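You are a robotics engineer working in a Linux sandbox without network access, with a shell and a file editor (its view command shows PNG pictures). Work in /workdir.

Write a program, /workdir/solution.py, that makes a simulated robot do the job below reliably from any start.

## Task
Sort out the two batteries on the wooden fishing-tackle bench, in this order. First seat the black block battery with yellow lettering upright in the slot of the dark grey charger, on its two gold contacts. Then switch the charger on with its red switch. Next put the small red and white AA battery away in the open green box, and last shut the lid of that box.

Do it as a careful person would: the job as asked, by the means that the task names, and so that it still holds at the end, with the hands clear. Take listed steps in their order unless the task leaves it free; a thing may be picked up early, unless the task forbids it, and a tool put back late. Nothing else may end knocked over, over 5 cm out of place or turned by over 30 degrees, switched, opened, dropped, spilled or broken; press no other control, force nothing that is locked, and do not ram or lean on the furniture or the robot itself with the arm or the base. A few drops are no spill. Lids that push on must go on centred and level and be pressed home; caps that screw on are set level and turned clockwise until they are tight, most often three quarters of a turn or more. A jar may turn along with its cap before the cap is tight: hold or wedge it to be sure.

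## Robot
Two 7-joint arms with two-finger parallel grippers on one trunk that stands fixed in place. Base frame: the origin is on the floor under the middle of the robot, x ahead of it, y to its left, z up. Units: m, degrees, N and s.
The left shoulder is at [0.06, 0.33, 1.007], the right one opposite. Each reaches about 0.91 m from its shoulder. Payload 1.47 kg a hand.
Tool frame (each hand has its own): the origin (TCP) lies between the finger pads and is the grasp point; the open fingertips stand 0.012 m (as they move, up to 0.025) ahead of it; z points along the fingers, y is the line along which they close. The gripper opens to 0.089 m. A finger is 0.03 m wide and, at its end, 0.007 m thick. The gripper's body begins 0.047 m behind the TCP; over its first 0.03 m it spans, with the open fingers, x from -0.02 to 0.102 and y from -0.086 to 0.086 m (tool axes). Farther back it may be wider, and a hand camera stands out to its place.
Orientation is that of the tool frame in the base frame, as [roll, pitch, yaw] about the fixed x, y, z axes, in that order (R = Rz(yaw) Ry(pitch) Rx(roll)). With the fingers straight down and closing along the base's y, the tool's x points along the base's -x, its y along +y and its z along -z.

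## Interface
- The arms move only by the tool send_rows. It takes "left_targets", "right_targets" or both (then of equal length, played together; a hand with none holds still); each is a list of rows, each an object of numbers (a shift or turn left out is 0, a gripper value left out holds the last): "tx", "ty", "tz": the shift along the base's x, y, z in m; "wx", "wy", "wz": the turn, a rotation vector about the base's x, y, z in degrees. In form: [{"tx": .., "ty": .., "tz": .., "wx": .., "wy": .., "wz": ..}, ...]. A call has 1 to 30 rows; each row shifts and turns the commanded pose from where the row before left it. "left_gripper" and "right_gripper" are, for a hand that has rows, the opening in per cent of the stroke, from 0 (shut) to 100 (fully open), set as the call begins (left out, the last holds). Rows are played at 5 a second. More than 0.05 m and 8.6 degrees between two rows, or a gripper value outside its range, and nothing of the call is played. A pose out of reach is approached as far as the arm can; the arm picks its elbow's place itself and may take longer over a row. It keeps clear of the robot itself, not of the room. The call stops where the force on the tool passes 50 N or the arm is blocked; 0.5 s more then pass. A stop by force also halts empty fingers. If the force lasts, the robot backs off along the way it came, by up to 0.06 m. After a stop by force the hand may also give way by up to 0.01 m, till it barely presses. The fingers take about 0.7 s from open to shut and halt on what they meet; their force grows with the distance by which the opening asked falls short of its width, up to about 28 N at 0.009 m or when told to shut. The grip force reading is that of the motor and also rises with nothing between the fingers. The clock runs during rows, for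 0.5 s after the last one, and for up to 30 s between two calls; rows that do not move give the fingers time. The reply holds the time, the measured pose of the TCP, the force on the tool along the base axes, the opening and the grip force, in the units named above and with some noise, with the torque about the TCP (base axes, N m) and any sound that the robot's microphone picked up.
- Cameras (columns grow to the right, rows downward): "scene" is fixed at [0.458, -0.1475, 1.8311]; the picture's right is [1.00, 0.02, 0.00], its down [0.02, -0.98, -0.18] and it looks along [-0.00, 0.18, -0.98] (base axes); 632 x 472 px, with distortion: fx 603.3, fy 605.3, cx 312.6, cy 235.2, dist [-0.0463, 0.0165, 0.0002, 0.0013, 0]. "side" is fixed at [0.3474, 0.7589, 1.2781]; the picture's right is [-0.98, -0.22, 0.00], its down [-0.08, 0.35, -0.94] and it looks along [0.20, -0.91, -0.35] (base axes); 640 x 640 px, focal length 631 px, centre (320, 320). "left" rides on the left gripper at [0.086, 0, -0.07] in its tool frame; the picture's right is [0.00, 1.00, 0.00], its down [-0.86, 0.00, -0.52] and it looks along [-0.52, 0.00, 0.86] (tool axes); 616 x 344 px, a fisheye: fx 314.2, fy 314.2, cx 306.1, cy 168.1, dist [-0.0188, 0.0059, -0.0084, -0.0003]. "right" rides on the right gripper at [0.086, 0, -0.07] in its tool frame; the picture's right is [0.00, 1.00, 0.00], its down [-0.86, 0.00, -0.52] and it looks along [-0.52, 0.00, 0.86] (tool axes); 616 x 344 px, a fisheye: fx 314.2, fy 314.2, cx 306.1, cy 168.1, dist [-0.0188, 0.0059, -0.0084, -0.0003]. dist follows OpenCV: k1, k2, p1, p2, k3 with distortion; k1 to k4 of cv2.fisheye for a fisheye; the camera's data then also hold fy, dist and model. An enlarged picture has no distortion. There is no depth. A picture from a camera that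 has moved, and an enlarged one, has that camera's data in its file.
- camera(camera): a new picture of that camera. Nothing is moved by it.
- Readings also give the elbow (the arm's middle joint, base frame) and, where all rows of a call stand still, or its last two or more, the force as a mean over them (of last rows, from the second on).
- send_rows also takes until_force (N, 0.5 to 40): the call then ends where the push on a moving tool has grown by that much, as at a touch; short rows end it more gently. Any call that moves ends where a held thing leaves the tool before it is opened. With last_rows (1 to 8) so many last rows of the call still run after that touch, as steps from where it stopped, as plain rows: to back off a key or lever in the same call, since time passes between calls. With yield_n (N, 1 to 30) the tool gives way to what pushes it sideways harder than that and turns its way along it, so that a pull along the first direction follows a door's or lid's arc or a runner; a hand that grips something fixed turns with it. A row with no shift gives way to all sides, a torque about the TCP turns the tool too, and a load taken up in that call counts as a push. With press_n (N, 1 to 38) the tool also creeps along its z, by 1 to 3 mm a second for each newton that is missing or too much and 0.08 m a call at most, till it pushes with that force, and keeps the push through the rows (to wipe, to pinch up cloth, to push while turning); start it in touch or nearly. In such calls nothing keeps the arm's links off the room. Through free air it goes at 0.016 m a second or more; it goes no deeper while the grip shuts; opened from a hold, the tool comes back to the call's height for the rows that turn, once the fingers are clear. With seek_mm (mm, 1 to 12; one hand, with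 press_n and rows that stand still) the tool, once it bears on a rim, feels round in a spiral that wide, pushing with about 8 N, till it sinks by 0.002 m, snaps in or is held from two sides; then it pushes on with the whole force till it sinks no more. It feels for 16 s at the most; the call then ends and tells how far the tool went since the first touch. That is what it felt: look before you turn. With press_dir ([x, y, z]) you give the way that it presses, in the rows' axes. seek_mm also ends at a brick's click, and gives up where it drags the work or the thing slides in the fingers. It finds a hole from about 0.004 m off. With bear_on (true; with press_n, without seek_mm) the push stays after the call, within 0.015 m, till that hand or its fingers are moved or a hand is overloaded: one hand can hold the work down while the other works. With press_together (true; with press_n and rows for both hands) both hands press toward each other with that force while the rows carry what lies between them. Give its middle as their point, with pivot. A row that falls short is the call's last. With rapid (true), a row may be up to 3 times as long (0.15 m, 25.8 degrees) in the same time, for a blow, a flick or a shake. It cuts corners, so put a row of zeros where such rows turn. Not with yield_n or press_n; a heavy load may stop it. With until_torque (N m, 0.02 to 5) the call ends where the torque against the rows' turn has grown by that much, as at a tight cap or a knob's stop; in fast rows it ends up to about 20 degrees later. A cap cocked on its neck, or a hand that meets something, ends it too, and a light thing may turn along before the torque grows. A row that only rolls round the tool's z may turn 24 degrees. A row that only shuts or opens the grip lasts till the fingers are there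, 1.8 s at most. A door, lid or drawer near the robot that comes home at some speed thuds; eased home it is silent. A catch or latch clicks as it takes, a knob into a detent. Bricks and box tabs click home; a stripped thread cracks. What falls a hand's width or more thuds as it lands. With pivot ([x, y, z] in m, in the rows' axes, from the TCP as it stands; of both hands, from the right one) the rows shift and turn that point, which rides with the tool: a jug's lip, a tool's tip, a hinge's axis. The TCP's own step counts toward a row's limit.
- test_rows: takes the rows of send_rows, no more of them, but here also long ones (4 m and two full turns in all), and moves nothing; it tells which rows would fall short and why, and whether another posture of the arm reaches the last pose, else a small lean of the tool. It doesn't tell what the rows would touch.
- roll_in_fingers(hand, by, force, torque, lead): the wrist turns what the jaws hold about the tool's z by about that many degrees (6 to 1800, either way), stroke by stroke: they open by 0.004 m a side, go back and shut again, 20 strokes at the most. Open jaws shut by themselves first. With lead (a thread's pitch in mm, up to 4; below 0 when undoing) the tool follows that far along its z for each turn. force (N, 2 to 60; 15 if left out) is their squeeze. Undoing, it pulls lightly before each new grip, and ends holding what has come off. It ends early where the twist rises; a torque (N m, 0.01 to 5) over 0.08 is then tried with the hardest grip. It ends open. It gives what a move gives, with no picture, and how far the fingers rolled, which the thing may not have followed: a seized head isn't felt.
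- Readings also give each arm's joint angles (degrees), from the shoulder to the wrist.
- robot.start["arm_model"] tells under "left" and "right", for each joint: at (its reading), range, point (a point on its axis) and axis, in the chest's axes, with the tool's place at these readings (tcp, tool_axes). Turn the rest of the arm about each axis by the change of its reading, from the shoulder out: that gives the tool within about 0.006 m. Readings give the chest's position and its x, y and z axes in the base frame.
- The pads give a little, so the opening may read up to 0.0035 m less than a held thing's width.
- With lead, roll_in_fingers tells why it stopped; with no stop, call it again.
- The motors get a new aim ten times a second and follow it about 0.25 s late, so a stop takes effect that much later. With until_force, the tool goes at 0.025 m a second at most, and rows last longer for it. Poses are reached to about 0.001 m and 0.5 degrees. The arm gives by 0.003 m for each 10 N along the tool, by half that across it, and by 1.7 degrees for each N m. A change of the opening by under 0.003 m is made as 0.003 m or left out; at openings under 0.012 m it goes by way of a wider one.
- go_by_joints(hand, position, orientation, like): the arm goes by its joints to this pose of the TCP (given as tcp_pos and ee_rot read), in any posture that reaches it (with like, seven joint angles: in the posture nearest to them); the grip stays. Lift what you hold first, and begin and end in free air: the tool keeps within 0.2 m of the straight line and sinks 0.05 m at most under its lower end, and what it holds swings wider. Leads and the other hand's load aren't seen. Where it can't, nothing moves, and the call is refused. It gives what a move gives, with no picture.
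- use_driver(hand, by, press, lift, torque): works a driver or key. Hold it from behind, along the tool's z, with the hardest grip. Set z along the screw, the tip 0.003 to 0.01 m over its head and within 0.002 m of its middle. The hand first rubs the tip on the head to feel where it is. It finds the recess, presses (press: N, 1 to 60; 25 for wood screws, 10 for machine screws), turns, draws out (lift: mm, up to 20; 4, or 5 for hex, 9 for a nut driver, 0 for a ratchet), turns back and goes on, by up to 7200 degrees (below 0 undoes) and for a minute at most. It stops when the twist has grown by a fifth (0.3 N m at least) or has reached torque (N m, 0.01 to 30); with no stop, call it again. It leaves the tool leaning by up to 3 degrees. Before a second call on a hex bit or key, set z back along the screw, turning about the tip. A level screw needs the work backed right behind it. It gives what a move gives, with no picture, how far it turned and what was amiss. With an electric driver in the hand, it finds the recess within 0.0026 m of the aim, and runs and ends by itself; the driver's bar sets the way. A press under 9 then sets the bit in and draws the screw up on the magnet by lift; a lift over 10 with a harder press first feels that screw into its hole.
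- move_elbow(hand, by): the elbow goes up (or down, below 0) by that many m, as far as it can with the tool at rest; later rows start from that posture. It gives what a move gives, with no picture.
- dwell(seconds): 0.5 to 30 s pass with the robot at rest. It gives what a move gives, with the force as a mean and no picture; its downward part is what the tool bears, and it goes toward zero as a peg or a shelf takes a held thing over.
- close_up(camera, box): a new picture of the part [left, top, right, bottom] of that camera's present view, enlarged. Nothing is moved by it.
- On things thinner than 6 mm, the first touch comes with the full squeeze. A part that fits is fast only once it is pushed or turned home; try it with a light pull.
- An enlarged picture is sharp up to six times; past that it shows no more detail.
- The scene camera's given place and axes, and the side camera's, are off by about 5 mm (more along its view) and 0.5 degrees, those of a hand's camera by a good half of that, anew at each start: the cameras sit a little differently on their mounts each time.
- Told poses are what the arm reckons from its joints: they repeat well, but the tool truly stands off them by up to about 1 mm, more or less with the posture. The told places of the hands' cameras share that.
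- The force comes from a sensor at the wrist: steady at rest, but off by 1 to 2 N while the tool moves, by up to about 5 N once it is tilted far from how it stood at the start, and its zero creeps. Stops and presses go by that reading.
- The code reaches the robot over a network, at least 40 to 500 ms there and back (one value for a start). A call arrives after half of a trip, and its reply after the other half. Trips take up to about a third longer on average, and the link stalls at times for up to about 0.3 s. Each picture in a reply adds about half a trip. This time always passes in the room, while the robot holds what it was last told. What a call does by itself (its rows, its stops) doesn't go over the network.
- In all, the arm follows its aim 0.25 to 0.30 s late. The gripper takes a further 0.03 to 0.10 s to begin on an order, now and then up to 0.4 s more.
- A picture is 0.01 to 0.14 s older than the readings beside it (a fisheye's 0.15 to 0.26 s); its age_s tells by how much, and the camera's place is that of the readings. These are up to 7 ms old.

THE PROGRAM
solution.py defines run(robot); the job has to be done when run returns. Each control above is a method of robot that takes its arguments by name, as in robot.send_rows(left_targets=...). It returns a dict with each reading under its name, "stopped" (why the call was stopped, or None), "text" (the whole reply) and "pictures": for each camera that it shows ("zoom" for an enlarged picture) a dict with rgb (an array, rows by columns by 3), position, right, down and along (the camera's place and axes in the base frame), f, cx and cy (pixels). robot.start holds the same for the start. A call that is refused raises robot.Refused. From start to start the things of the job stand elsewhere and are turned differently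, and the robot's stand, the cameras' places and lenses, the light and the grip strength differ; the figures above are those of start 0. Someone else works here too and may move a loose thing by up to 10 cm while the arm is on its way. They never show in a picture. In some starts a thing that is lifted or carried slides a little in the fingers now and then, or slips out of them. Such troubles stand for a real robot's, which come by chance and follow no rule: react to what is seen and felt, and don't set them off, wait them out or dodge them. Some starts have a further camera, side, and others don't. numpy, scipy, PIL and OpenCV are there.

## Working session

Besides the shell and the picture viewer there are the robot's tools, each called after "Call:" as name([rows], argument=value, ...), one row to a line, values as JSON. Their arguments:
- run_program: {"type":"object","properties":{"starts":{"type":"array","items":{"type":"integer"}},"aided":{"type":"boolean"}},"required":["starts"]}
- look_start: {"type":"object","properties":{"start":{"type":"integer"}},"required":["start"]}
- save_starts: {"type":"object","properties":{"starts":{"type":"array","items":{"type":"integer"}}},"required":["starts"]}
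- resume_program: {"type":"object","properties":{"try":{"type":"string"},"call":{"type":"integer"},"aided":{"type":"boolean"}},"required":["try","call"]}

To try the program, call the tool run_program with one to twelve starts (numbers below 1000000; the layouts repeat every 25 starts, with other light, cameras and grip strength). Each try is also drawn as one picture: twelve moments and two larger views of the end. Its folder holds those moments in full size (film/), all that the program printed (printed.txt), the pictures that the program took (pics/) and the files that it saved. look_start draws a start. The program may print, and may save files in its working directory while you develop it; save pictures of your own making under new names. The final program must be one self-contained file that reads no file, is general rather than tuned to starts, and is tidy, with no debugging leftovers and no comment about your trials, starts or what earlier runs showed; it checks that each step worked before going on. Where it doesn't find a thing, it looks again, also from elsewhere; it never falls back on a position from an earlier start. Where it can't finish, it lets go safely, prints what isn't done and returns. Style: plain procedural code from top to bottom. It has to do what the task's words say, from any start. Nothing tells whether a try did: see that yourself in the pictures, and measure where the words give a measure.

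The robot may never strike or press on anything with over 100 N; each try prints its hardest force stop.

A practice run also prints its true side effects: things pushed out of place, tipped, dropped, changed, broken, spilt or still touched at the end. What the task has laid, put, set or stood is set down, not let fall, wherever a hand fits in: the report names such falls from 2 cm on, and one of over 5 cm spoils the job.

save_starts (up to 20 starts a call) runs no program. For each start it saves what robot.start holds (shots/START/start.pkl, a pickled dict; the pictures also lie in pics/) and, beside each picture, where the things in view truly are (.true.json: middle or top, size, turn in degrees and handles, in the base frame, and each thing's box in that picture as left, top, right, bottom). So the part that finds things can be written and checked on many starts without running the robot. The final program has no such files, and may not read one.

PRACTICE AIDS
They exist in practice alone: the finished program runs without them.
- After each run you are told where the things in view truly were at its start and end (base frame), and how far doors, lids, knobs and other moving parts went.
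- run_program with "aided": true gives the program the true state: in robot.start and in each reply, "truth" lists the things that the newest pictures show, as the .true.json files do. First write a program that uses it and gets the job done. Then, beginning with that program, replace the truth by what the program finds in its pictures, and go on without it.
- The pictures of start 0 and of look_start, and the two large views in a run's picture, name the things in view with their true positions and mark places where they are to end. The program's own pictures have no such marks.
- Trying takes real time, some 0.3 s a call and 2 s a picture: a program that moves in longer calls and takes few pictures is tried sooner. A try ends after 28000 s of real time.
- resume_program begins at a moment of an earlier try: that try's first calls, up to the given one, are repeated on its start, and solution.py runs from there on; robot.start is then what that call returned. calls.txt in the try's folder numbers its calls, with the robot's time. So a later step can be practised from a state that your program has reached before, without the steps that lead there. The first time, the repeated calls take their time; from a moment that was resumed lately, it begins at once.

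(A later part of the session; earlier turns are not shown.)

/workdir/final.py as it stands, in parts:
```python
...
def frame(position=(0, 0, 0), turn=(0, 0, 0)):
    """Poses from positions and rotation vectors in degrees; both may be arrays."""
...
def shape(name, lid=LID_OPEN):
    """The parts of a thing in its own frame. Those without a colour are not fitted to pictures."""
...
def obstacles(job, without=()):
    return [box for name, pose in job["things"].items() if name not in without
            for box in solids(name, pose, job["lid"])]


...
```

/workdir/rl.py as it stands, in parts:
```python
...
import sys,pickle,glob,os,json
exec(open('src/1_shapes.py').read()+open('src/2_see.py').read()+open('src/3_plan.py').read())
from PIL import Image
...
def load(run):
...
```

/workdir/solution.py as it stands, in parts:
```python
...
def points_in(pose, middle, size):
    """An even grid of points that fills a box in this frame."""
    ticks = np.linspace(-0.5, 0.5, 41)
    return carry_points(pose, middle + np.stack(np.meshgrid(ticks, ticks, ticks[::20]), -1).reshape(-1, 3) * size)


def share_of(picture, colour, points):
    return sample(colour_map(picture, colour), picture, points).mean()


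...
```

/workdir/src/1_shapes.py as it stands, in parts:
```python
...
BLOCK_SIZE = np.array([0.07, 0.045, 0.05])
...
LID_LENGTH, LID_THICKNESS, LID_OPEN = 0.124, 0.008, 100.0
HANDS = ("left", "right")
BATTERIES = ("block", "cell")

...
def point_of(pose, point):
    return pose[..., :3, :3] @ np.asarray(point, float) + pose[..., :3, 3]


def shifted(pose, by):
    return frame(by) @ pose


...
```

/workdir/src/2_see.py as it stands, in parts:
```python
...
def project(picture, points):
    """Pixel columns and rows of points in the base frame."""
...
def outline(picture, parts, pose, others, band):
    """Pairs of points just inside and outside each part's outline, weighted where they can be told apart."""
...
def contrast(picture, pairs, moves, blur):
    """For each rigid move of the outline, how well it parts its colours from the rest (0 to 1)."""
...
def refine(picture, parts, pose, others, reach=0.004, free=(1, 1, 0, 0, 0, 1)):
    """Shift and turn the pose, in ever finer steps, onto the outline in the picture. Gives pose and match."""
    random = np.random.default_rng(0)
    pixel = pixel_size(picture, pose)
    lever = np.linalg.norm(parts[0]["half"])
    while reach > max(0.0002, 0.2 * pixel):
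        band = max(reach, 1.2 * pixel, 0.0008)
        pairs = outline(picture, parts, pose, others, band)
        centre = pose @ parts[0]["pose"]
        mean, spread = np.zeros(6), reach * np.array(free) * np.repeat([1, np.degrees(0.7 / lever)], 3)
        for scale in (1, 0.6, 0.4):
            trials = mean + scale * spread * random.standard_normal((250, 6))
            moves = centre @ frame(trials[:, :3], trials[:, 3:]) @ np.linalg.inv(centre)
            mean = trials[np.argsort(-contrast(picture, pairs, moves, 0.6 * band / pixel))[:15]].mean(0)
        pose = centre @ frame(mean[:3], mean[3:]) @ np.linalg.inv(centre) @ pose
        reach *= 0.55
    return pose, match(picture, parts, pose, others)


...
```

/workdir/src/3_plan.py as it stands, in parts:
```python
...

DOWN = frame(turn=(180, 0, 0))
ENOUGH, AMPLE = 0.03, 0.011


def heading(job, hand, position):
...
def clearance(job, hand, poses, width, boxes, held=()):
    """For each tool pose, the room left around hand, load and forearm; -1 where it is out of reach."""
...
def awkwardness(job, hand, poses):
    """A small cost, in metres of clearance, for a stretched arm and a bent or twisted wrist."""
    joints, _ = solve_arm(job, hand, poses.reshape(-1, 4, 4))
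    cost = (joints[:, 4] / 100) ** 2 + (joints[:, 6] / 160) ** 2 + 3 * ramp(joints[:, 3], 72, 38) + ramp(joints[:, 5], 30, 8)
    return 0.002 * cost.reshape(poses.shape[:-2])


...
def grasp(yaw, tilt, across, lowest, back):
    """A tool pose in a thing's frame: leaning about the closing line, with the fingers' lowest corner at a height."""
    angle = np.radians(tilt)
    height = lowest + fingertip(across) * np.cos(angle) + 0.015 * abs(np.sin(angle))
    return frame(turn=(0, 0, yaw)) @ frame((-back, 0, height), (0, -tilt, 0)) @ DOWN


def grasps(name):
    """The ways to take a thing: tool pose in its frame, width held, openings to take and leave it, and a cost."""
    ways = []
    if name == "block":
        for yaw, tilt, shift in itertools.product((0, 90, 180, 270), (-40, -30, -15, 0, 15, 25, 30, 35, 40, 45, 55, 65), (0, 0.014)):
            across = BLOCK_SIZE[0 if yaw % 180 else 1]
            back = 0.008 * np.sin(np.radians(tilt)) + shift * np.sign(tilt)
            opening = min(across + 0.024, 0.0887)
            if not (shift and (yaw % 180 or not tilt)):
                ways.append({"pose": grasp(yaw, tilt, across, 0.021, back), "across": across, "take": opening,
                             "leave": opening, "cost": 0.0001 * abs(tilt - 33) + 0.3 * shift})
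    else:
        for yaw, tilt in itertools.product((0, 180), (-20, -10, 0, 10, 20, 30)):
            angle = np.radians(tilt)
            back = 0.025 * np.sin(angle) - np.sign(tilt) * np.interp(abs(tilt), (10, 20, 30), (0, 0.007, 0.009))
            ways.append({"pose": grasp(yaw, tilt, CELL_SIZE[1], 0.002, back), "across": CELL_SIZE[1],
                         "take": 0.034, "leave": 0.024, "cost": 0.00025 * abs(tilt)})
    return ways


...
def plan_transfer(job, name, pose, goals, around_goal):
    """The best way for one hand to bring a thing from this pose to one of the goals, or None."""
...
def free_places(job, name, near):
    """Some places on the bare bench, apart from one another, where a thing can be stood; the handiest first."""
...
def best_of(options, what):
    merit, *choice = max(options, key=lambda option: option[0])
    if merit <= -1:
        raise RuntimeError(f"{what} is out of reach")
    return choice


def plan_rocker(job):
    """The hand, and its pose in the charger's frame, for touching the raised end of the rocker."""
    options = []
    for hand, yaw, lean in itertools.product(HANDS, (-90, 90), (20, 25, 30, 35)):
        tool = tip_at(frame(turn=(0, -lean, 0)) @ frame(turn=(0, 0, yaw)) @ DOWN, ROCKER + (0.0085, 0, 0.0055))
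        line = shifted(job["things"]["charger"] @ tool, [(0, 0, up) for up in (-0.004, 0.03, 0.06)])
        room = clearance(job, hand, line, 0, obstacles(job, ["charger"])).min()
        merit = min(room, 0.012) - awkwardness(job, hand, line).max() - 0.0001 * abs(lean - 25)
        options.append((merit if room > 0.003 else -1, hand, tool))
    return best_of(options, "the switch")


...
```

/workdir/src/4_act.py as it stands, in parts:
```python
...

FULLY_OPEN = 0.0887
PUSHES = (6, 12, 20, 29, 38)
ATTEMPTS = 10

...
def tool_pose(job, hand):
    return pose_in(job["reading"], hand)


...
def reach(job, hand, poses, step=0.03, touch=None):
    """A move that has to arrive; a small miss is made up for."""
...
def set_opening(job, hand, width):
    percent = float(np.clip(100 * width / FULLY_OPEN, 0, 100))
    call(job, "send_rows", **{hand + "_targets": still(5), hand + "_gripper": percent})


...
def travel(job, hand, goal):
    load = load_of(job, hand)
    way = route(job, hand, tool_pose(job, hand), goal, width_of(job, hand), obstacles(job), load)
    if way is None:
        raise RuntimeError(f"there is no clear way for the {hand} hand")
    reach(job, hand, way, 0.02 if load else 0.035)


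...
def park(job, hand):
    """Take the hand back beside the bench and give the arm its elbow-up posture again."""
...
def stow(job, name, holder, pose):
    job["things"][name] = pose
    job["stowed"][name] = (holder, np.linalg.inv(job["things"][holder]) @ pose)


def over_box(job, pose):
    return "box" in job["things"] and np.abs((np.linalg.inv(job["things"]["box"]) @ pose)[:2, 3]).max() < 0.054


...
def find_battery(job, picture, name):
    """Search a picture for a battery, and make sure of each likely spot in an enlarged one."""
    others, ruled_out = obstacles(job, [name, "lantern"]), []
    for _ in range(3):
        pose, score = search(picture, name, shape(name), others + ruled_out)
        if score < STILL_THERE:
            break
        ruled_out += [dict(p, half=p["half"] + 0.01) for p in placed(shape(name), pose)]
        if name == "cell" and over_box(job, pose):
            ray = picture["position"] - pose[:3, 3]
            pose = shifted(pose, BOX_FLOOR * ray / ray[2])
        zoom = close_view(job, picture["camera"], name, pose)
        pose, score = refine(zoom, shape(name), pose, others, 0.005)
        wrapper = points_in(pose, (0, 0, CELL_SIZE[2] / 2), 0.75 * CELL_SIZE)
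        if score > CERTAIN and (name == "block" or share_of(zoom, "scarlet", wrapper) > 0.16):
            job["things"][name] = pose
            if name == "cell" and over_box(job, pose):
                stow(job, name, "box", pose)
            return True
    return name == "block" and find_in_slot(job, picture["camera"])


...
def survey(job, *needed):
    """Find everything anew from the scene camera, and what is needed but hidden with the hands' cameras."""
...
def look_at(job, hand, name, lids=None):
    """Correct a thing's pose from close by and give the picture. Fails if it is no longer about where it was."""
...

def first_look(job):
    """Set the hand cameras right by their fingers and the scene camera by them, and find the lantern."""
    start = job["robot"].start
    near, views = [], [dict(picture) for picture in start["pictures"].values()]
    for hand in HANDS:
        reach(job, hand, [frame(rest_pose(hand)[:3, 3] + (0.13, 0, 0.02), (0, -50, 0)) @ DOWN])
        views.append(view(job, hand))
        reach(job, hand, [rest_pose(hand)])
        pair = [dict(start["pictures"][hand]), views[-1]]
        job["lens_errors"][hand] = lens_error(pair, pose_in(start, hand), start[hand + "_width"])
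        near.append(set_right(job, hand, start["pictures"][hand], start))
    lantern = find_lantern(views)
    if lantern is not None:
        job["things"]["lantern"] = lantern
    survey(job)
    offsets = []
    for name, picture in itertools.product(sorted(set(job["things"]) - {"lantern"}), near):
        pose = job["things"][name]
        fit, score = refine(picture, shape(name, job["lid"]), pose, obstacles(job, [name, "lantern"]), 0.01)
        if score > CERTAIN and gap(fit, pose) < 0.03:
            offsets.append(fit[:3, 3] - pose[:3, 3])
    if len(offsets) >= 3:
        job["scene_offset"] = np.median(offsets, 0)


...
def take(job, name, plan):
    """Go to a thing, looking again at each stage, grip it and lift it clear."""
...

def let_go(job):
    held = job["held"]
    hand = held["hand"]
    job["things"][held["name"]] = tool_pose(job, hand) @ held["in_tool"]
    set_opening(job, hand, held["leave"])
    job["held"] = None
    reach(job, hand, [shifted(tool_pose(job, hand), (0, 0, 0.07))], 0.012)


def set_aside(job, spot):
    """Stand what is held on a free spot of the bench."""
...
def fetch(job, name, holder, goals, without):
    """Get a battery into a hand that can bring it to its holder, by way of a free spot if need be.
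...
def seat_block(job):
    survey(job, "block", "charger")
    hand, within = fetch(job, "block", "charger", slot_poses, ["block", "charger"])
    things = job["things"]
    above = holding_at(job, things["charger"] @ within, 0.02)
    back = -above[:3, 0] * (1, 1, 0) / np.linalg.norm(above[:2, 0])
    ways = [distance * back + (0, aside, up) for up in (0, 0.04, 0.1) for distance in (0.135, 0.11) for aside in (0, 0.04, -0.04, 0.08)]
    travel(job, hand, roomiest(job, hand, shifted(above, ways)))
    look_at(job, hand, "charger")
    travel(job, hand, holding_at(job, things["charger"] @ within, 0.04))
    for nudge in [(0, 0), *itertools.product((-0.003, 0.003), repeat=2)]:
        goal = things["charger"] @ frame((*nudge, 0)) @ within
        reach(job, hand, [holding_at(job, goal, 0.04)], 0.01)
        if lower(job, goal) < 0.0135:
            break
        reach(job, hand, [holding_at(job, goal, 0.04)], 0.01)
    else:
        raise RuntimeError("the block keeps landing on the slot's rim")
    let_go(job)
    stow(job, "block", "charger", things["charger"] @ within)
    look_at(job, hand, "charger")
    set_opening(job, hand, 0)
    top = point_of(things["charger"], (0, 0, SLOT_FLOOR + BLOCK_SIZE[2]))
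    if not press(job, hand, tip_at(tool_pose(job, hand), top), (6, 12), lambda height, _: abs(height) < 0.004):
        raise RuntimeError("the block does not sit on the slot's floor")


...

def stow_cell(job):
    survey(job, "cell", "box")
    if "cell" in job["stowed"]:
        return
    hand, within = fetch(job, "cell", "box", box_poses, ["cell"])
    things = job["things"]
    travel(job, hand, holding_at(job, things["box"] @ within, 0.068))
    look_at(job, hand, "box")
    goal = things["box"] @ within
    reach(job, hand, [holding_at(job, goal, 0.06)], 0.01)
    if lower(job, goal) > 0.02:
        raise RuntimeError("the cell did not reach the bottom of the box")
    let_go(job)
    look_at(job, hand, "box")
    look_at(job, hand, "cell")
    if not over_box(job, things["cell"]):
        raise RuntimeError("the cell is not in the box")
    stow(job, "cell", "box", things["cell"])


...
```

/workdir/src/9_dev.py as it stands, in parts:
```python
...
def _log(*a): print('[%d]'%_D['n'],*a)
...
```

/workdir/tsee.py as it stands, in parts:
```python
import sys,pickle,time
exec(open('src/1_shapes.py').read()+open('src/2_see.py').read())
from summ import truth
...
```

View /workdir/pics/m.png

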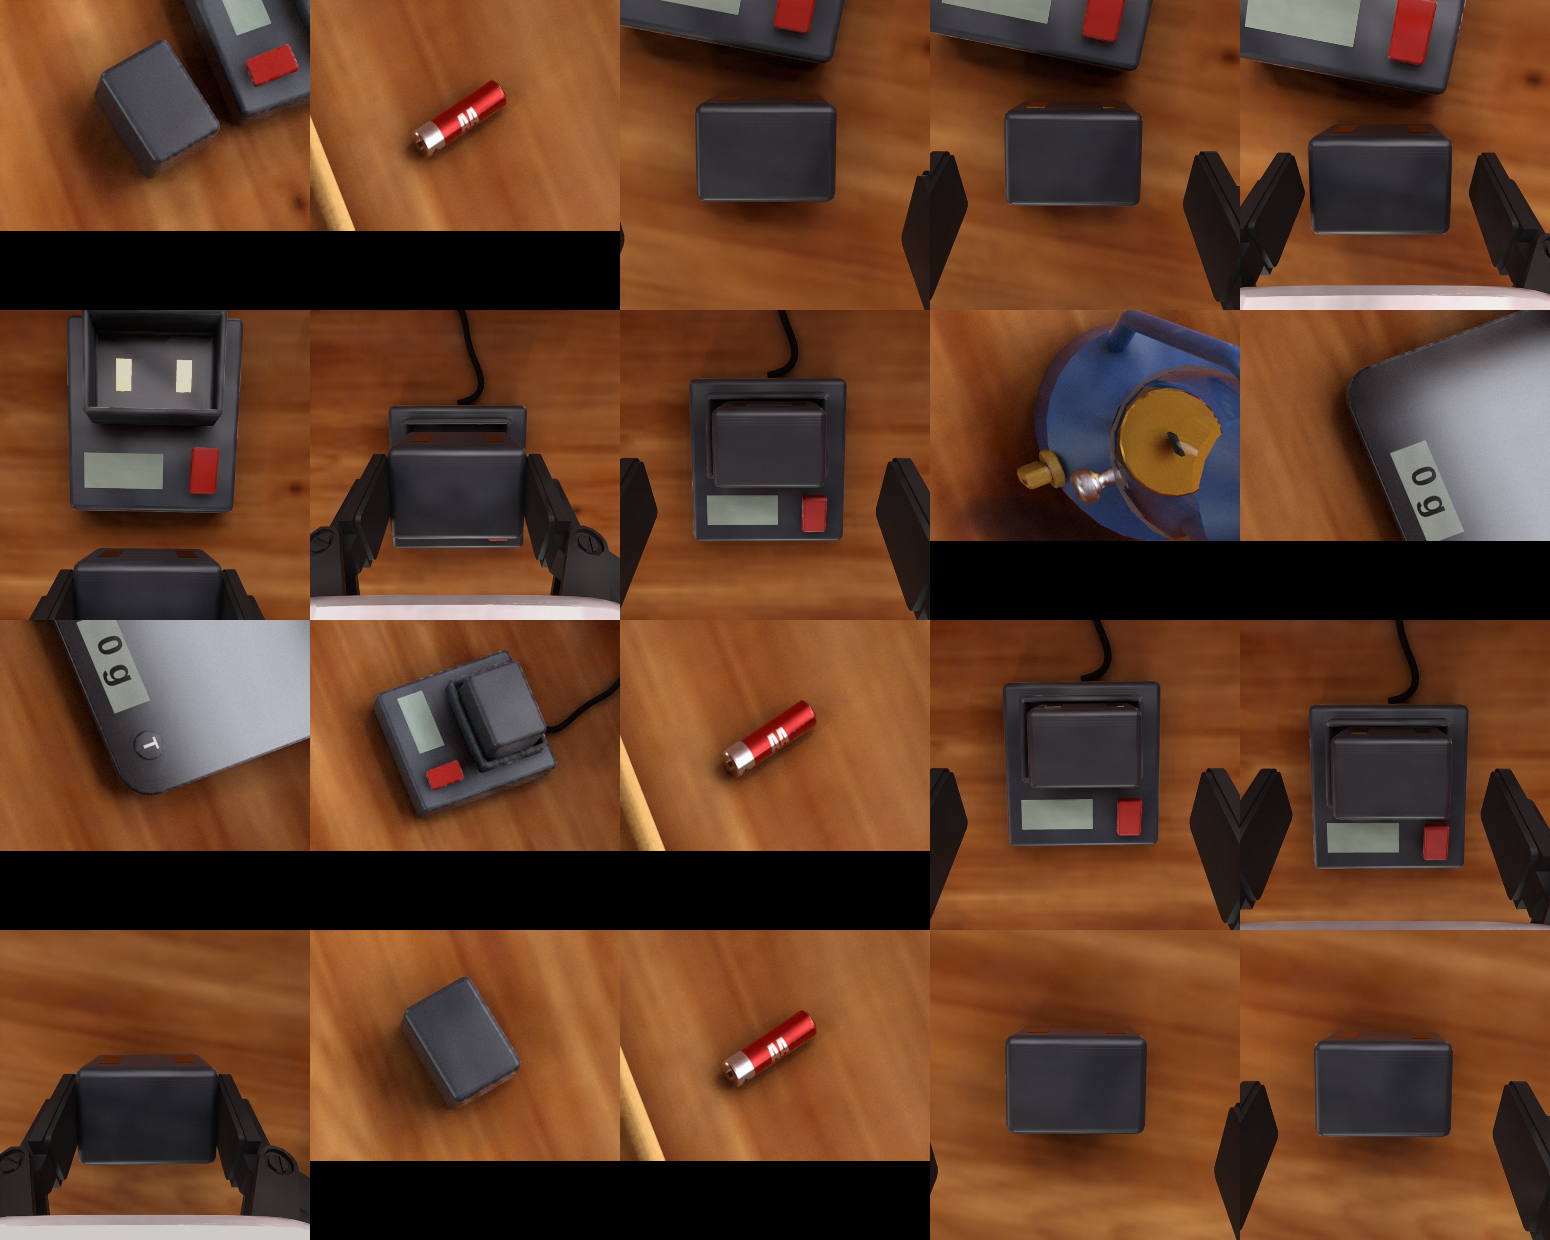

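```bash
cd /workdir; export OMP_NUM_THREADS=1 OPENBLAS_NUM_THREADS=1; python - <<'E'
s=open('src/2_see.py').read()
s=s.replace('''        centre = pose @ parts[0]["pose"]
''','''        centre = frame((pose @ parts[0]["pose"])[:3, 3])
''')
open('src/2_see.py','w').write(s)
E
cat > tside.py <<'E'
exec(open('rl.py').read())
ON_SIDE=frame((0,0.025,0.0225),(90,0,0))
rows=[]
for r in sorted(glob.glob('runs/01[023]_start*')):
    L=load(r)
    for n,d in L.items():
        if d['cam']!='scene' or 'dist' in d['pic']: continue
        t=[t for t in d['truth'] if t['name']=='sounder battery']
        if not t or t[0]['centre'][2]>0.83: continue
        t=t[0]; p=frame((*t['centre'][:2],0.8),(0,0,t['yaw'])); u,v=project(d['pic'],np.array(t['centre']))
        h,w=d['pic']['rgb'].shape[:2]
        if abs(u-w/2)>0.12*w or abs(v-h/2)>0.12*h or d['pic']['f']>5000: continue
        job=dict(d['state']); o=obstacles(job,['block','lantern'])
        res=[]
        for rest in (np.eye(4),ON_SIDE):
            f,s=refine(d['pic'],shape('block'),p@rest,o,0.005)
            fine=contrast(d['pic'],outline(d['pic'],shape('block'),f,o,0.0015),np.eye(4)[None],0)[0]
            res+=[s,fine]
        rows.append((t['tilt'],res[2]-res[0],res[3]-res[1],*res,r[5:],n))
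up=np.array([r[1:3] for r in rows if r[0]<10]); print(len(up),'upright: side-up diff max',up.max(0),'median',np.median(up,0))
for r in sorted(rows,key=lambda r:-r[1])[:16]: print(r[0],np.round(r[1:7],2),r[7:])
E
time python tside.py
```

```text
83 upright: side-up diff max [-0.0001 -0.0084] median [-0.2142 -0.2421]
90 [0.22 0.25 0.78 0.74 1.   0.99] ('013_start113', 213)
90 [0.21 0.25 0.78 0.71 0.99 0.95] ('013_start113', 156)
90 [0.2  0.25 0.8  0.73 1.   0.98] ('013_start113', 95)
90 [0.2  0.22 0.79 0.74 0.99 0.96] ('013_start113', 136)
90 [0.19 0.23 0.81 0.75 1.   0.97] ('013_start113', 115)
90 [0.19 0.23 0.81 0.75 1.   0.98] ('013_start113', 290)
90 [0.18 0.23 0.82 0.74 1.   0.97] ('013_start113', 40)
0 [-0.   -0.01  0.97  0.96  0.97  0.95] ('010_start23', 14)
0 [-0.   -0.01  0.98  0.96  0.98  0.95] ('010_start23', 11)
0 [-0.03 -0.07  0.96  1.    0.94  0.93] ('013_start118', 10)
0 [-0.03 -0.06  0.95  0.99  0.93  0.93] ('013_start118', 13)
0 [-0.04 -0.09  1.    1.    0.96  0.91] ('013_start115', 38)
0 [-0.05 -0.06  0.94  0.91  0.89  0.85] ('012_start110', 31)
0 [-0.05 -0.07  0.93  0.91  0.88  0.84] ('012_start110', 13)
0 [-0.06 -0.06  0.93  0.9   0.87  0.85] ('012_start110', 10)
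0 [-0.07 -0.1   1.    0.99  0.93  0.89] ('012_start107', 13)
real	0m24.632s
user	0m22.607s
sys	0m0.958s
```

```bash
cd /workdir; export OMP_NUM_THREADS=1 OPENBLAS_NUM_THREADS=1; rm -rf src_v2; cp -r src src_v2; python - <<'E'
def sub(f,a,b):
    s=open(f).read(); assert s.count(a)==1,(f,a); open(f,'w').write(s.replace(a,b))
sub('src/3_plan.py','''        for yaw, tilt, shift in itertools.product((0, 90, 180, 270), (-40, -30, -15, 0, 15, 25, 30, 35, 40, 45, 55, 65), (0, 0.014)):
            across = BLOCK_SIZE[0 if yaw % 180 else 1]
            back = 0.008 * np.sin(np.radians(tilt)) + shift * np.sign(tilt)
            opening = min(across + 0.024, 0.0887)
            if not (shift and (yaw % 180 or not tilt)):
                ways.append({"pose": grasp(yaw, tilt, across, 0.021, back), "across": across, "take": opening,
                             "leave": opening, "cost": 0.0001 * abs(tilt - 33) + 0.3 * shift})
''','''        tilts = (-40, -30, -15, 15, 25, 30, 35, 40, 45, 55, 65)
        centred = itertools.product((0, 90, 180, 270), (0, *tilts), [0])
        near_an_end = itertools.product((0, 180), tilts, [0.014])
        for_righting = [(90, 62, 0), (270, 62, 0), (90, -28, 0.016), (270, -28, 0.016)]
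        for yaw, tilt, shift in (*centred, *near_an_end, *for_righting):
            across = BLOCK_SIZE[0 if yaw % 180 else 1]
            back = 0.008 * np.sin(np.radians(tilt)) + shift * np.sign(tilt)
            opening = min(across + 0.024, FULLY_OPEN)
            ways.append({"pose": grasp(yaw, tilt, across, 0.021, back), "across": across, "take": opening,
                         "leave": opening, "cost": 0.0001 * abs(tilt - 33) + 0.3 * shift})
''')
sub('src/4_act.py','FULLY_OPEN = 0.0887\n','')
sub('src/1_shapes.py','HANDS = ("left", "right")\n','FULLY_OPEN = 0.0887\nHANDS = ("left", "right")\n')
sub('src/3_plan.py','''def plan_rocker(job):''','''def plan_side_view(job):
    """For a block on its side: a hand, its pose for seeing one of two faces, and the block's pose if that is its top."""
    pose, options = job["things"]["block"], []
    for hand, guess, lean in itertools.product(HANDS, (pose, pose @ UPSIDE_DOWN), (0, 15)):
        outward = np.degrees(np.arctan2(guess[1, 2], guess[0, 2]))
        tool = frame(point_of(guess, (0, 0, 0.07)), (0, 0, outward)) @ frame((0, 0, 0.09), (0, -lean, 0)) @ DOWN
        room = clearance(job, hand, tool, FULLY_OPEN, obstacles(job))
        options.append((room - awkwardness(job, hand, tool) if room > 0.01 else -1, hand, tool, guess))
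    return best_of(options, "the fallen block")


def plan_rocker(job):''')
sub('src/3_plan.py','''DOWN = frame(turn=(180, 0, 0))
''','''DOWN = frame(turn=(180, 0, 0))
ON_SIDE = frame((0, BLOCK_SIZE[2] / 2, BLOCK_SIZE[1] / 2), (90, 0, 0))
UPSIDE_DOWN = frame((0, 0, BLOCK_SIZE[2]), (0, 180, 0))
''')
sub('src/4_act.py','''        pose, score = refine(zoom, shape(name), pose, others, 0.005)
        wrapper''','''        pose, score = refine(zoom, shape(name), pose, others, 0.005)
        if name == "block":
            lying, lying_score = refine(zoom, shape(name), pose @ ON_SIDE, others, 0.005)
            if lying_score > score + 0.08:
                pose, score = lying, lying_score
        wrapper''')
sub('src/4_act.py','''def first_look(job):''','''def contacts_on_top(picture, pose):
    """Whether the block's two gold pads show on what this pose takes to be its top."""
    left, between, right = (share_of(picture, "contact", points_in(pose, (x, 0, BLOCK_SIZE[2]), (0.008, 0.014, 0)))
                            for x in (-0.02, 0, 0.02))
    return min(left, right) > between + 0.25


def find_underside(job):
    """Settle which way round the block lies on its side."""
    hand, tool, guess = plan_side_view(job)
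    travel(job, hand, tool)
    job["things"]["block"] = guess
    if contacts_on_top(look_at(job, hand, "block"), job["things"]["block"]):
        job["things"]["block"] = job["things"]["block"] @ UPSIDE_DOWN
    park(job, hand)


def first_look(job):''')
sub('src/4_act.py','''    survey(job, "block", "charger")
    hand, within = fetch(job, "block", "charger", slot_poses, ["block", "charger"])
    things = job["things"]
''','''    survey(job, "block", "charger")
    things = job["things"]
    if things["block"][2, 2] < 0.5:
        find_underside(job)
    hand, within = fetch(job, "block", "charger", slot_poses, ["block", "charger"])
''')
sub('src/4_act.py','''def stow_cell(job):
    survey(job, "cell", "box")
    if "cell" in job["stowed"]:
        return
''','''def stow_cell(job):
    """A cell that has fallen into the box gets one try at being taken out and laid in properly."""
    was_inside = "cell" in job["stowed"]
    survey(job, "cell", "box")
    if was_inside and "cell" in job["stowed"]:
        return
''')
sub('src/4_act.py','''    let_go(job)
    look_at(job, hand, "box")
    look_at(job, hand, "cell")
    if not over_box(job, things["cell"]):
        raise RuntimeError("the cell is not in the box")
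    stow(job, "cell", "box", things["cell"])
''','''    let_go(job)
    stow(job, "cell", "box", things["cell"])
    look_at(job, hand, "box")
    look_at(job, hand, "cell")
    if not over_box(job, things["cell"]):
        raise RuntimeError("the cell is not in the box")
''')
E
cat >> src/9_dev.py <<'E'
_cot=contacts_on_top
def contacts_on_top(picture,pose):
    r=_cot(picture,pose); _log('contacts',r,[round(float(share_of(picture,"contact",points_in(pose,(x,0,BLOCK_SIZE[2]),(0.008,0.014,0)))),2) for x in(-0.02,0,0.02)]); return r
E
cat > t_tip.py <<'E'

# ---- lay the block on its side first; drop the cell over the box (practice only)
import random as _rnd
def _tip(job):
    survey(job,"block")
    pose=job["things"]["block"]; plan=None
    for _ in range(40):
        place=_rnd.choice(free_places(job,"block",pose[:3,3]))
        spots=frame(place,[(0,0,_rnd.uniform(0,360))])@np.array([ON_SIDE,ON_SIDE@frame(turn=(0,0,180))])
        plan=plan_transfer(job,"block",pose,spots,obstacles(job,["block"]))
        if plan: break
    plan['final']=False
    take(job,"block",plan); set_aside(job,plan['goal'])
    print('TIPPED top towards',plan['goal'][:3,2].round(2),'at',plan['goal'][:2,3].round(2))
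    job['things'].pop('block')
_lower4=lower; _once=[1]
def lower(job,pose):
    h=job['held']['hand']
    if job['held']['name']=='cell' and over_box(job,pose) and _once:
        _once.pop(); set_opening(job,h,0.03); reach(job,h,[shifted(tool_pose(job,h),(0,0,0.02))]); set_opening(job,h,0); print('DROP cell')
    return _lower4(job,pose)
STEPS=(STEPS[0],("tip",_tip),*STEPS[1:])
E
sh mk.sh; cat t_tip.py >> solution.py; python -c "import solution"
```

```text
(no output)
```

Call:
run_program(starts=[120,121,122,124], aided=true)

```text
start 120: the program ran to its end; ended at 578 s after 247 calls; force stops 0; side effects: aa battery was let fall 5 cm into its place; picture: runs/014_start120/film.png
truly, at the start (base frame, m): sounder battery middle [0.521, 0.099, 0.825], turned -105.0 degrees; battery charger bay top [0.77, 0.15, 0.832], turned -90.0 degrees; battery charger switch middle [0.708, 0.115, 0.835], turned to -10.0 degrees (shut -10.0, open 10.0); aa battery middle [0.634, 0.304, 0.807], turned -58.0 degrees; lure box middle [0.48, -0.173, 0.825], turned -58.0 degrees; lure box lid middle [0.541, -0.135, 0.92], turned to 100.0 degrees (shut 0.0, open 100.0); oil lantern middle [0.64, -0.38, 0.977], turned -90.0 degrees; spoon lure middle [0.495, 0.297, 0.811], turned -90.0 degrees; oil lantern globe middle [0.638, -0.38, 0.929], slid to -0.0 (shut 0.0, open 0.04); spoon lure middle [0.499, 0.346, 0.811], turned -77.0 degrees
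truly, at the end (base frame, m): sounder battery middle [0.769, 0.15, 0.857], turned -90.0 degrees; battery charger bay top [0.77, 0.15, 0.832], turned -90.0 degrees; battery charger switch middle [0.708, 0.115, 0.835], turned to 10.0 degrees (shut -10.0, open 10.0); aa battery middle [0.462, -0.178, 0.815], turned -147.0 degrees; lure box middle [0.481, -0.172, 0.825], turned -58.0 degrees; lure box lid middle [0.48, -0.173, 0.857], turned to -0.0 degrees (shut 0.0, open 100.0); spoon lure middle [0.499, 0.346, 0.811], turned -77.0 degrees; wobbler lure middle [0.513, 0.395, 0.816], turned -86.0 degrees; wobbler lure middle [0.503, 0.437, 0.816], turned -79.0 degrees; spoon lure middle [0.495, 0.297, 0.811], turned -90.0 degrees; lure tray middle [0.51, 0.38, 0.812], turned -90.0 degrees; wobbler lure middle [0.504, 0.475, 0.816], turned -85.0 degrees; oil lantern middle [0.64, -0.38, 0.977], turned -90.0 degrees; oil lantern globe middle [0.638, -0.38, 0.929], slid to -0.0 (shut 0.0, open 0.04); oil lantern wick dial middle [0.571, -0.38, 0.832], turned to 0.0 degrees (shut 0.0, open 90.0)
truly, parts that move: battery charger switch turns from -10 (shut) to 10 (open) degrees: -10 at the start, -10 to 10 on the way, 10 at the end; lure box lid turns from 0 (shut) to 100 (open) degrees: 100 at the start, -0 to 100 on the way, -0 at the end; oil lantern globe slides from 0 (shut) to 40 (open) mm: -0 at the start, -0 to -0 on the way, -0 at the end; oil lantern wick dial turns from 0 (shut) to 90 (open) degrees: 0 at the start, 0 to 0 on the way, 0 at the end; kitchen scale tare button slides from 0 (shut) to 2 (open) mm: -0 at the start, -0 to -0 on the way, -0 at the end; dynamo lamp crank turns from 0 (shut) to 360 (open) degrees: 0 at the start, 0 to 0 on the way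, 0 at the end; dynamo lamp switch turns from -10 (shut) to 10 (open) degrees: -10 at the start, -10 to -10 on the way, -10 at the end
TIPPED top towards [-0.96  0.29  0.  ] at [0.56 0.  ]
seat the block battery in the charger: the block is not where it was
seat the block battery in the charger: the charger is not where it was
DROP cell
put the AA battery in the box: the cell is not in the fingers as it should be
All done.
cpu 98

start 121: the program ran to its end; ended at 706 s after 258 calls; force stops 0; side effects: none; picture: runs/014_start121/film.png
truly, at the start (base frame, m): sounder battery middle [0.543, 0.006, 0.825], turned 6.0 degrees; battery charger bay top [0.77, 0.15, 0.832], turned -90.0 degrees; battery charger switch middle [0.708, 0.115, 0.835], turned to -10.0 degrees (shut -10.0, open 10.0); aa battery middle [0.626, 0.174, 0.807], turned 24.0 degrees; lure box middle [0.484, -0.206, 0.825], turned -69.0 degrees; lure box lid middle [0.551, -0.18, 0.92], turned to 100.0 degrees (shut 0.0, open 100.0); spoon lure middle [0.495, 0.297, 0.811], turned -90.0 degrees; spoon lure middle [0.499, 0.346, 0.811], turned -77.0 degrees; lure tray middle [0.51, 0.38, 0.812], turned -90.0 degrees; wobbler lure middle [0.513, 0.395, 0.816], turned -86.0 degrees; oil lantern middle [0.64, -0.38, 0.977], turned -90.0 degrees; oil lantern globe middle [0.638, -0.38, 0.929], slid to -0.0 (shut 0.0, open 0.04); wobbler lure middle [0.503, 0.437, 0.816], turned -79.0 degrees; oil lantern wick dial middle [0.571, -0.38, 0.832], turned to 0.0 degrees (shut 0.0, open 90.0)
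truly, at the end (base frame, m): sounder battery middle [0.773, 0.152, 0.857], turned 90.0 degrees; battery charger bay top [0.77, 0.15, 0.832], turned -90.0 degrees; battery charger switch middle [0.708, 0.115, 0.835], turned to 10.0 degrees (shut -10.0, open 10.0); aa battery middle [0.456, -0.214, 0.815], turned -158.0 degrees; lure box middle [0.476, -0.207, 0.825], turned -70.0 degrees; lure box lid middle [0.475, -0.207, 0.857], turned to -0.0 degrees (shut 0.0, open 100.0); spoon lure middle [0.499, 0.346, 0.811], turned -77.0 degrees; wobbler lure middle [0.513, 0.395, 0.816], turned -86.0 degrees; spoon lure middle [0.495, 0.297, 0.811], turned -90.0 degrees; wobbler lure middle [0.503, 0.437, 0.816], turned -79.0 degrees; lure tray middle [0.51, 0.38, 0.812], turned -90.0 degrees; wobbler lure middle [0.504, 0.475, 0.816], turned -85.0 degrees; oil lantern middle [0.64, -0.38, 0.977], turned -90.0 degrees; oil lantern globe middle [0.638, -0.38, 0.929], slid to -0.0 (shut 0.0, open 0.04); oil lantern wick dial middle [0.571, -0.38, 0.832], turned to 0.0 degrees (shut 0.0, open 90.0)
truly, parts that move: battery charger switch turns from -10 (shut) to 10 (open) degrees: -10 at the start, -10 to 10 on the way, 10 at the end; lure box lid turns from 0 (shut) to 100 (open) degrees: 100 at the start, -0 to 100 on the way, -0 at the end; oil lantern globe slides from 0 (shut) to 40 (open) mm: -0 at the start, -0 to -0 on the way, -0 at the end; oil lantern wick dial turns from 0 (shut) to 90 (open) degrees: 0 at the start, 0 to 0 on the way, 0 at the end; kitchen scale tare button slides from 0 (shut) to 2 (open) mm: -0 at the start, -0 to -0 on the way, -0 at the end; dynamo lamp crank turns from 0 (shut) to 360 (open) degrees: 0 at the start, 0 to 0 on the way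, 0 at the end; dynamo lamp switch turns from -10 (shut) to 10 (open) degrees: -10 at the start, -10 to -10 on the way, -10 at the end; tackle bench seventh drawer slides from 0 (shut) to 394 (open) mm: 0 at the start, 0 to 0 on the way, 0 at the end
TIPPED top towards [ 0.02 -1.    0.  ] at [0.46 0.19]
seat the block battery in the charger: the block keeps landing on the slot's rim
seat the block battery in the charger: the block is not where it was
DROP cell
put the AA battery in the box: the cell is not in the fingers as it should be
All done.
cpu 129

start 122: the program ran to its end; ended at 701 s after 305 calls; force stops 0; side effects: battery was dropped, not set down; aa battery was let fall 6 cm into its place; picture: runs/014_start122/film.png
truly, at the start (base frame, m): sounder battery middle [0.573, -0.043, 0.825], turned 79.0 degrees; battery charger bay top [0.77, 0.15, 0.832], turned -90.0 degrees; battery charger switch middle [0.708, 0.115, 0.835], turned to -10.0 degrees (shut -10.0, open 10.0); aa battery middle [0.554, 0.108, 0.807], turned 69.0 degrees; lure box middle [0.512, -0.194, 0.825], turned 86.0 degrees; lure box lid middle [0.441, -0.188, 0.92], turned to 100.0 degrees (shut 0.0, open 100.0); oil lantern middle [0.64, -0.38, 0.977], turned -90.0 degrees; oil lantern globe middle [0.638, -0.38, 0.929], slid to -0.0 (shut 0.0, open 0.04); spoon lure middle [0.495, 0.297, 0.811], turned -90.0 degrees; oil lantern wick dial middle [0.571, -0.38, 0.832], turned to 0.0 degrees (shut 0.0, open 90.0); spoon lure middle [0.499, 0.346, 0.811], turned -77.0 degrees
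truly, at the end (base frame, m): sounder battery middle [0.77, 0.15, 0.857], turned 90.0 degrees; battery charger bay top [0.769, 0.15, 0.832], turned -90.0 degrees; battery charger switch middle [0.707, 0.116, 0.835], turned to 10.0 degrees (shut -10.0, open 10.0); aa battery middle [0.531, -0.197, 0.815], turned -5.0 degrees; lure box middle [0.512, -0.194, 0.825], turned 86.0 degrees; lure box lid middle [0.513, -0.194, 0.857], turned to -0.0 degrees (shut 0.0, open 100.0); spoon lure middle [0.499, 0.346, 0.811], turned -77.0 degrees; wobbler lure middle [0.513, 0.395, 0.816], turned -86.0 degrees; wobbler lure middle [0.503, 0.437, 0.816], turned -79.0 degrees; spoon lure middle [0.495, 0.297, 0.811], turned -90.0 degrees; lure tray middle [0.51, 0.38, 0.812], turned -90.0 degrees; wobbler lure middle [0.504, 0.475, 0.816], turned -85.0 degrees; oil lantern middle [0.64, -0.38, 0.977], turned -90.0 degrees; oil lantern globe middle [0.638, -0.38, 0.929], slid to -0.0 (shut 0.0, open 0.04); oil lantern wick dial middle [0.571, -0.38, 0.832], turned to 0.0 degrees (shut 0.0, open 90.0)
truly, parts that move: battery charger switch turns from -10 (shut) to 10 (open) degrees: -10 at the start, -10 to 10 on the way, 10 at the end; lure box lid turns from 0 (shut) to 100 (open) degrees: 100 at the start, -0 to 100 on the way, -0 at the end; oil lantern globe slides from 0 (shut) to 40 (open) mm: -0 at the start, -0 to -0 on the way, -0 at the end; oil lantern wick dial turns from 0 (shut) to 90 (open) degrees: 0 at the start, 0 to 0 on the way, 0 at the end; kitchen scale tare button slides from 0 (shut) to 2 (open) mm: -0 at the start, -0 to -0 on the way, -0 at the end; dynamo lamp crank turns from 0 (shut) to 360 (open) degrees: 0 at the start, 0 to 0 on the way, 0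 at the end; dynamo lamp switch turns from -10 (shut) to 10 (open) degrees: -10 at the start, -10 to -10 on the way, -10 at the end
TIPPED top towards [-0.64  0.76  0.  ] at [ 0.48 -0.03]
seat the block battery in the charger: the block is not where it was
seat the block battery in the charger: the left hand was held up: stopped in row 8 (left hand): the held thing
seat the block battery in the charger: the block keeps landing on the slot's rim
seat the block battery in the charger: the charger is not where it was
DROP cell
put the AA battery in the box: the cell is not in the fingers as it should be
All done.
cpu 111

start 124: the program crashed; ended at 36 s after 14 calls; force stops 0; side effects: none; picture: runs/014_start124/film.png
truly, at the start (base frame, m): sounder battery middle [0.737, 0.018, 0.825], turned 107.0 degrees; battery charger bay top [0.77, 0.15, 0.832], turned -90.0 degrees; battery charger switch middle [0.708, 0.115, 0.835], turned to -10.0 degrees (shut -10.0, open 10.0); aa battery middle [0.421, 0.115, 0.807], turned -165.0 degrees; lure box middle [0.6, -0.129, 0.825], turned 23.0 degrees; lure box lid middle [0.572, -0.063, 0.92], turned to 100.0 degrees (shut 0.0, open 100.0); spoon lure middle [0.495, 0.297, 0.811], turned -90.0 degrees; spoon lure middle [0.499, 0.346, 0.811], turned -77.0 degrees; oil lantern middle [0.64, -0.38, 0.977], turned -90.0 degrees; oil lantern globe middle [0.638, -0.38, 0.929], slid to -0.0 (shut 0.0, open 0.04); lure tray middle [0.51, 0.38, 0.812], turned -90.0 degrees; wobbler lure middle [0.513, 0.395, 0.816], turned -86.0 degrees; oil lantern wick dial middle [0.571, -0.38, 0.832], turned to 0.0 degrees (shut 0.0, open 90.0); wobbler lure middle [0.503, 0.437, 0.816], turned -79.0 degrees
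truly, at the end (base frame, m): sounder battery middle [0.737, 0.018, 0.825], turned 107.0 degrees; battery charger bay top [0.77, 0.15, 0.832], turned -90.0 degrees; battery charger switch middle [0.708, 0.115, 0.835], turned to -10.0 degrees (shut -10.0, open 10.0); aa battery middle [0.421, 0.115, 0.807], turned -165.0 degrees; lure box middle [0.6, -0.129, 0.825], turned 23.0 degrees; lure box lid middle [0.572, -0.063, 0.92], turned to 100.0 degrees (shut 0.0, open 100.0); spoon lure middle [0.499, 0.346, 0.811], turned -77.0 degrees; wobbler lure middle [0.513, 0.395, 0.816], turned -86.0 degrees; wobbler lure middle [0.503, 0.437, 0.816], turned -79.0 degrees; spoon lure middle [0.495, 0.297, 0.811], turned -90.0 degrees; lure tray middle [0.51, 0.38, 0.812], turned -90.0 degrees; wobbler lure middle [0.504, 0.475, 0.816], turned -85.0 degrees; oil lantern middle [0.64, -0.38, 0.977], turned -90.0 degrees; oil lantern globe middle [0.638, -0.38, 0.929], slid to -0.0 (shut 0.0, open 0.04); oil lantern wick dial middle [0.571, -0.38, 0.832], turned to 0.0 degrees (shut 0.0, open 90.0)
truly, parts that move: battery charger switch turns from -10 (shut) to 10 (open) degrees: -10 at the start, -10 to -10 on the way, -10 at the end; lure box lid turns from 0 (shut) to 100 (open) degrees: 100 at the start, 100 to 100 on the way, 100 at the end; oil lantern globe slides from 0 (shut) to 40 (open) mm: -0 at the start, -0 to -0 on the way, -0 at the end; oil lantern wick dial turns from 0 (shut) to 90 (open) degrees: 0 at the start, 0 to 0 on the way, 0 at the end

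Traceback (most recent call last):
  File "solution.py", line 1417, in run
    try: _run2(robot)
         ~~~~~^^^^^^^
  File "solution.py", line 1412, in run
    np.set_printoptions(suppress=True,linewidth=200); _run(robot); print('cpu %.0f'%(_tm.process_time()-_D['t0']))
                                                      ~~~~^^^^^^^
  File "solution.py", line 1325, in run
    step(job)
    ~~~~^^^^^
  File "solution.py", line 1434, in _tip
    plan['final']=False
    ~~~~^^^^^^^^^
TypeError: 'NoneType' object does not support item assignment
```

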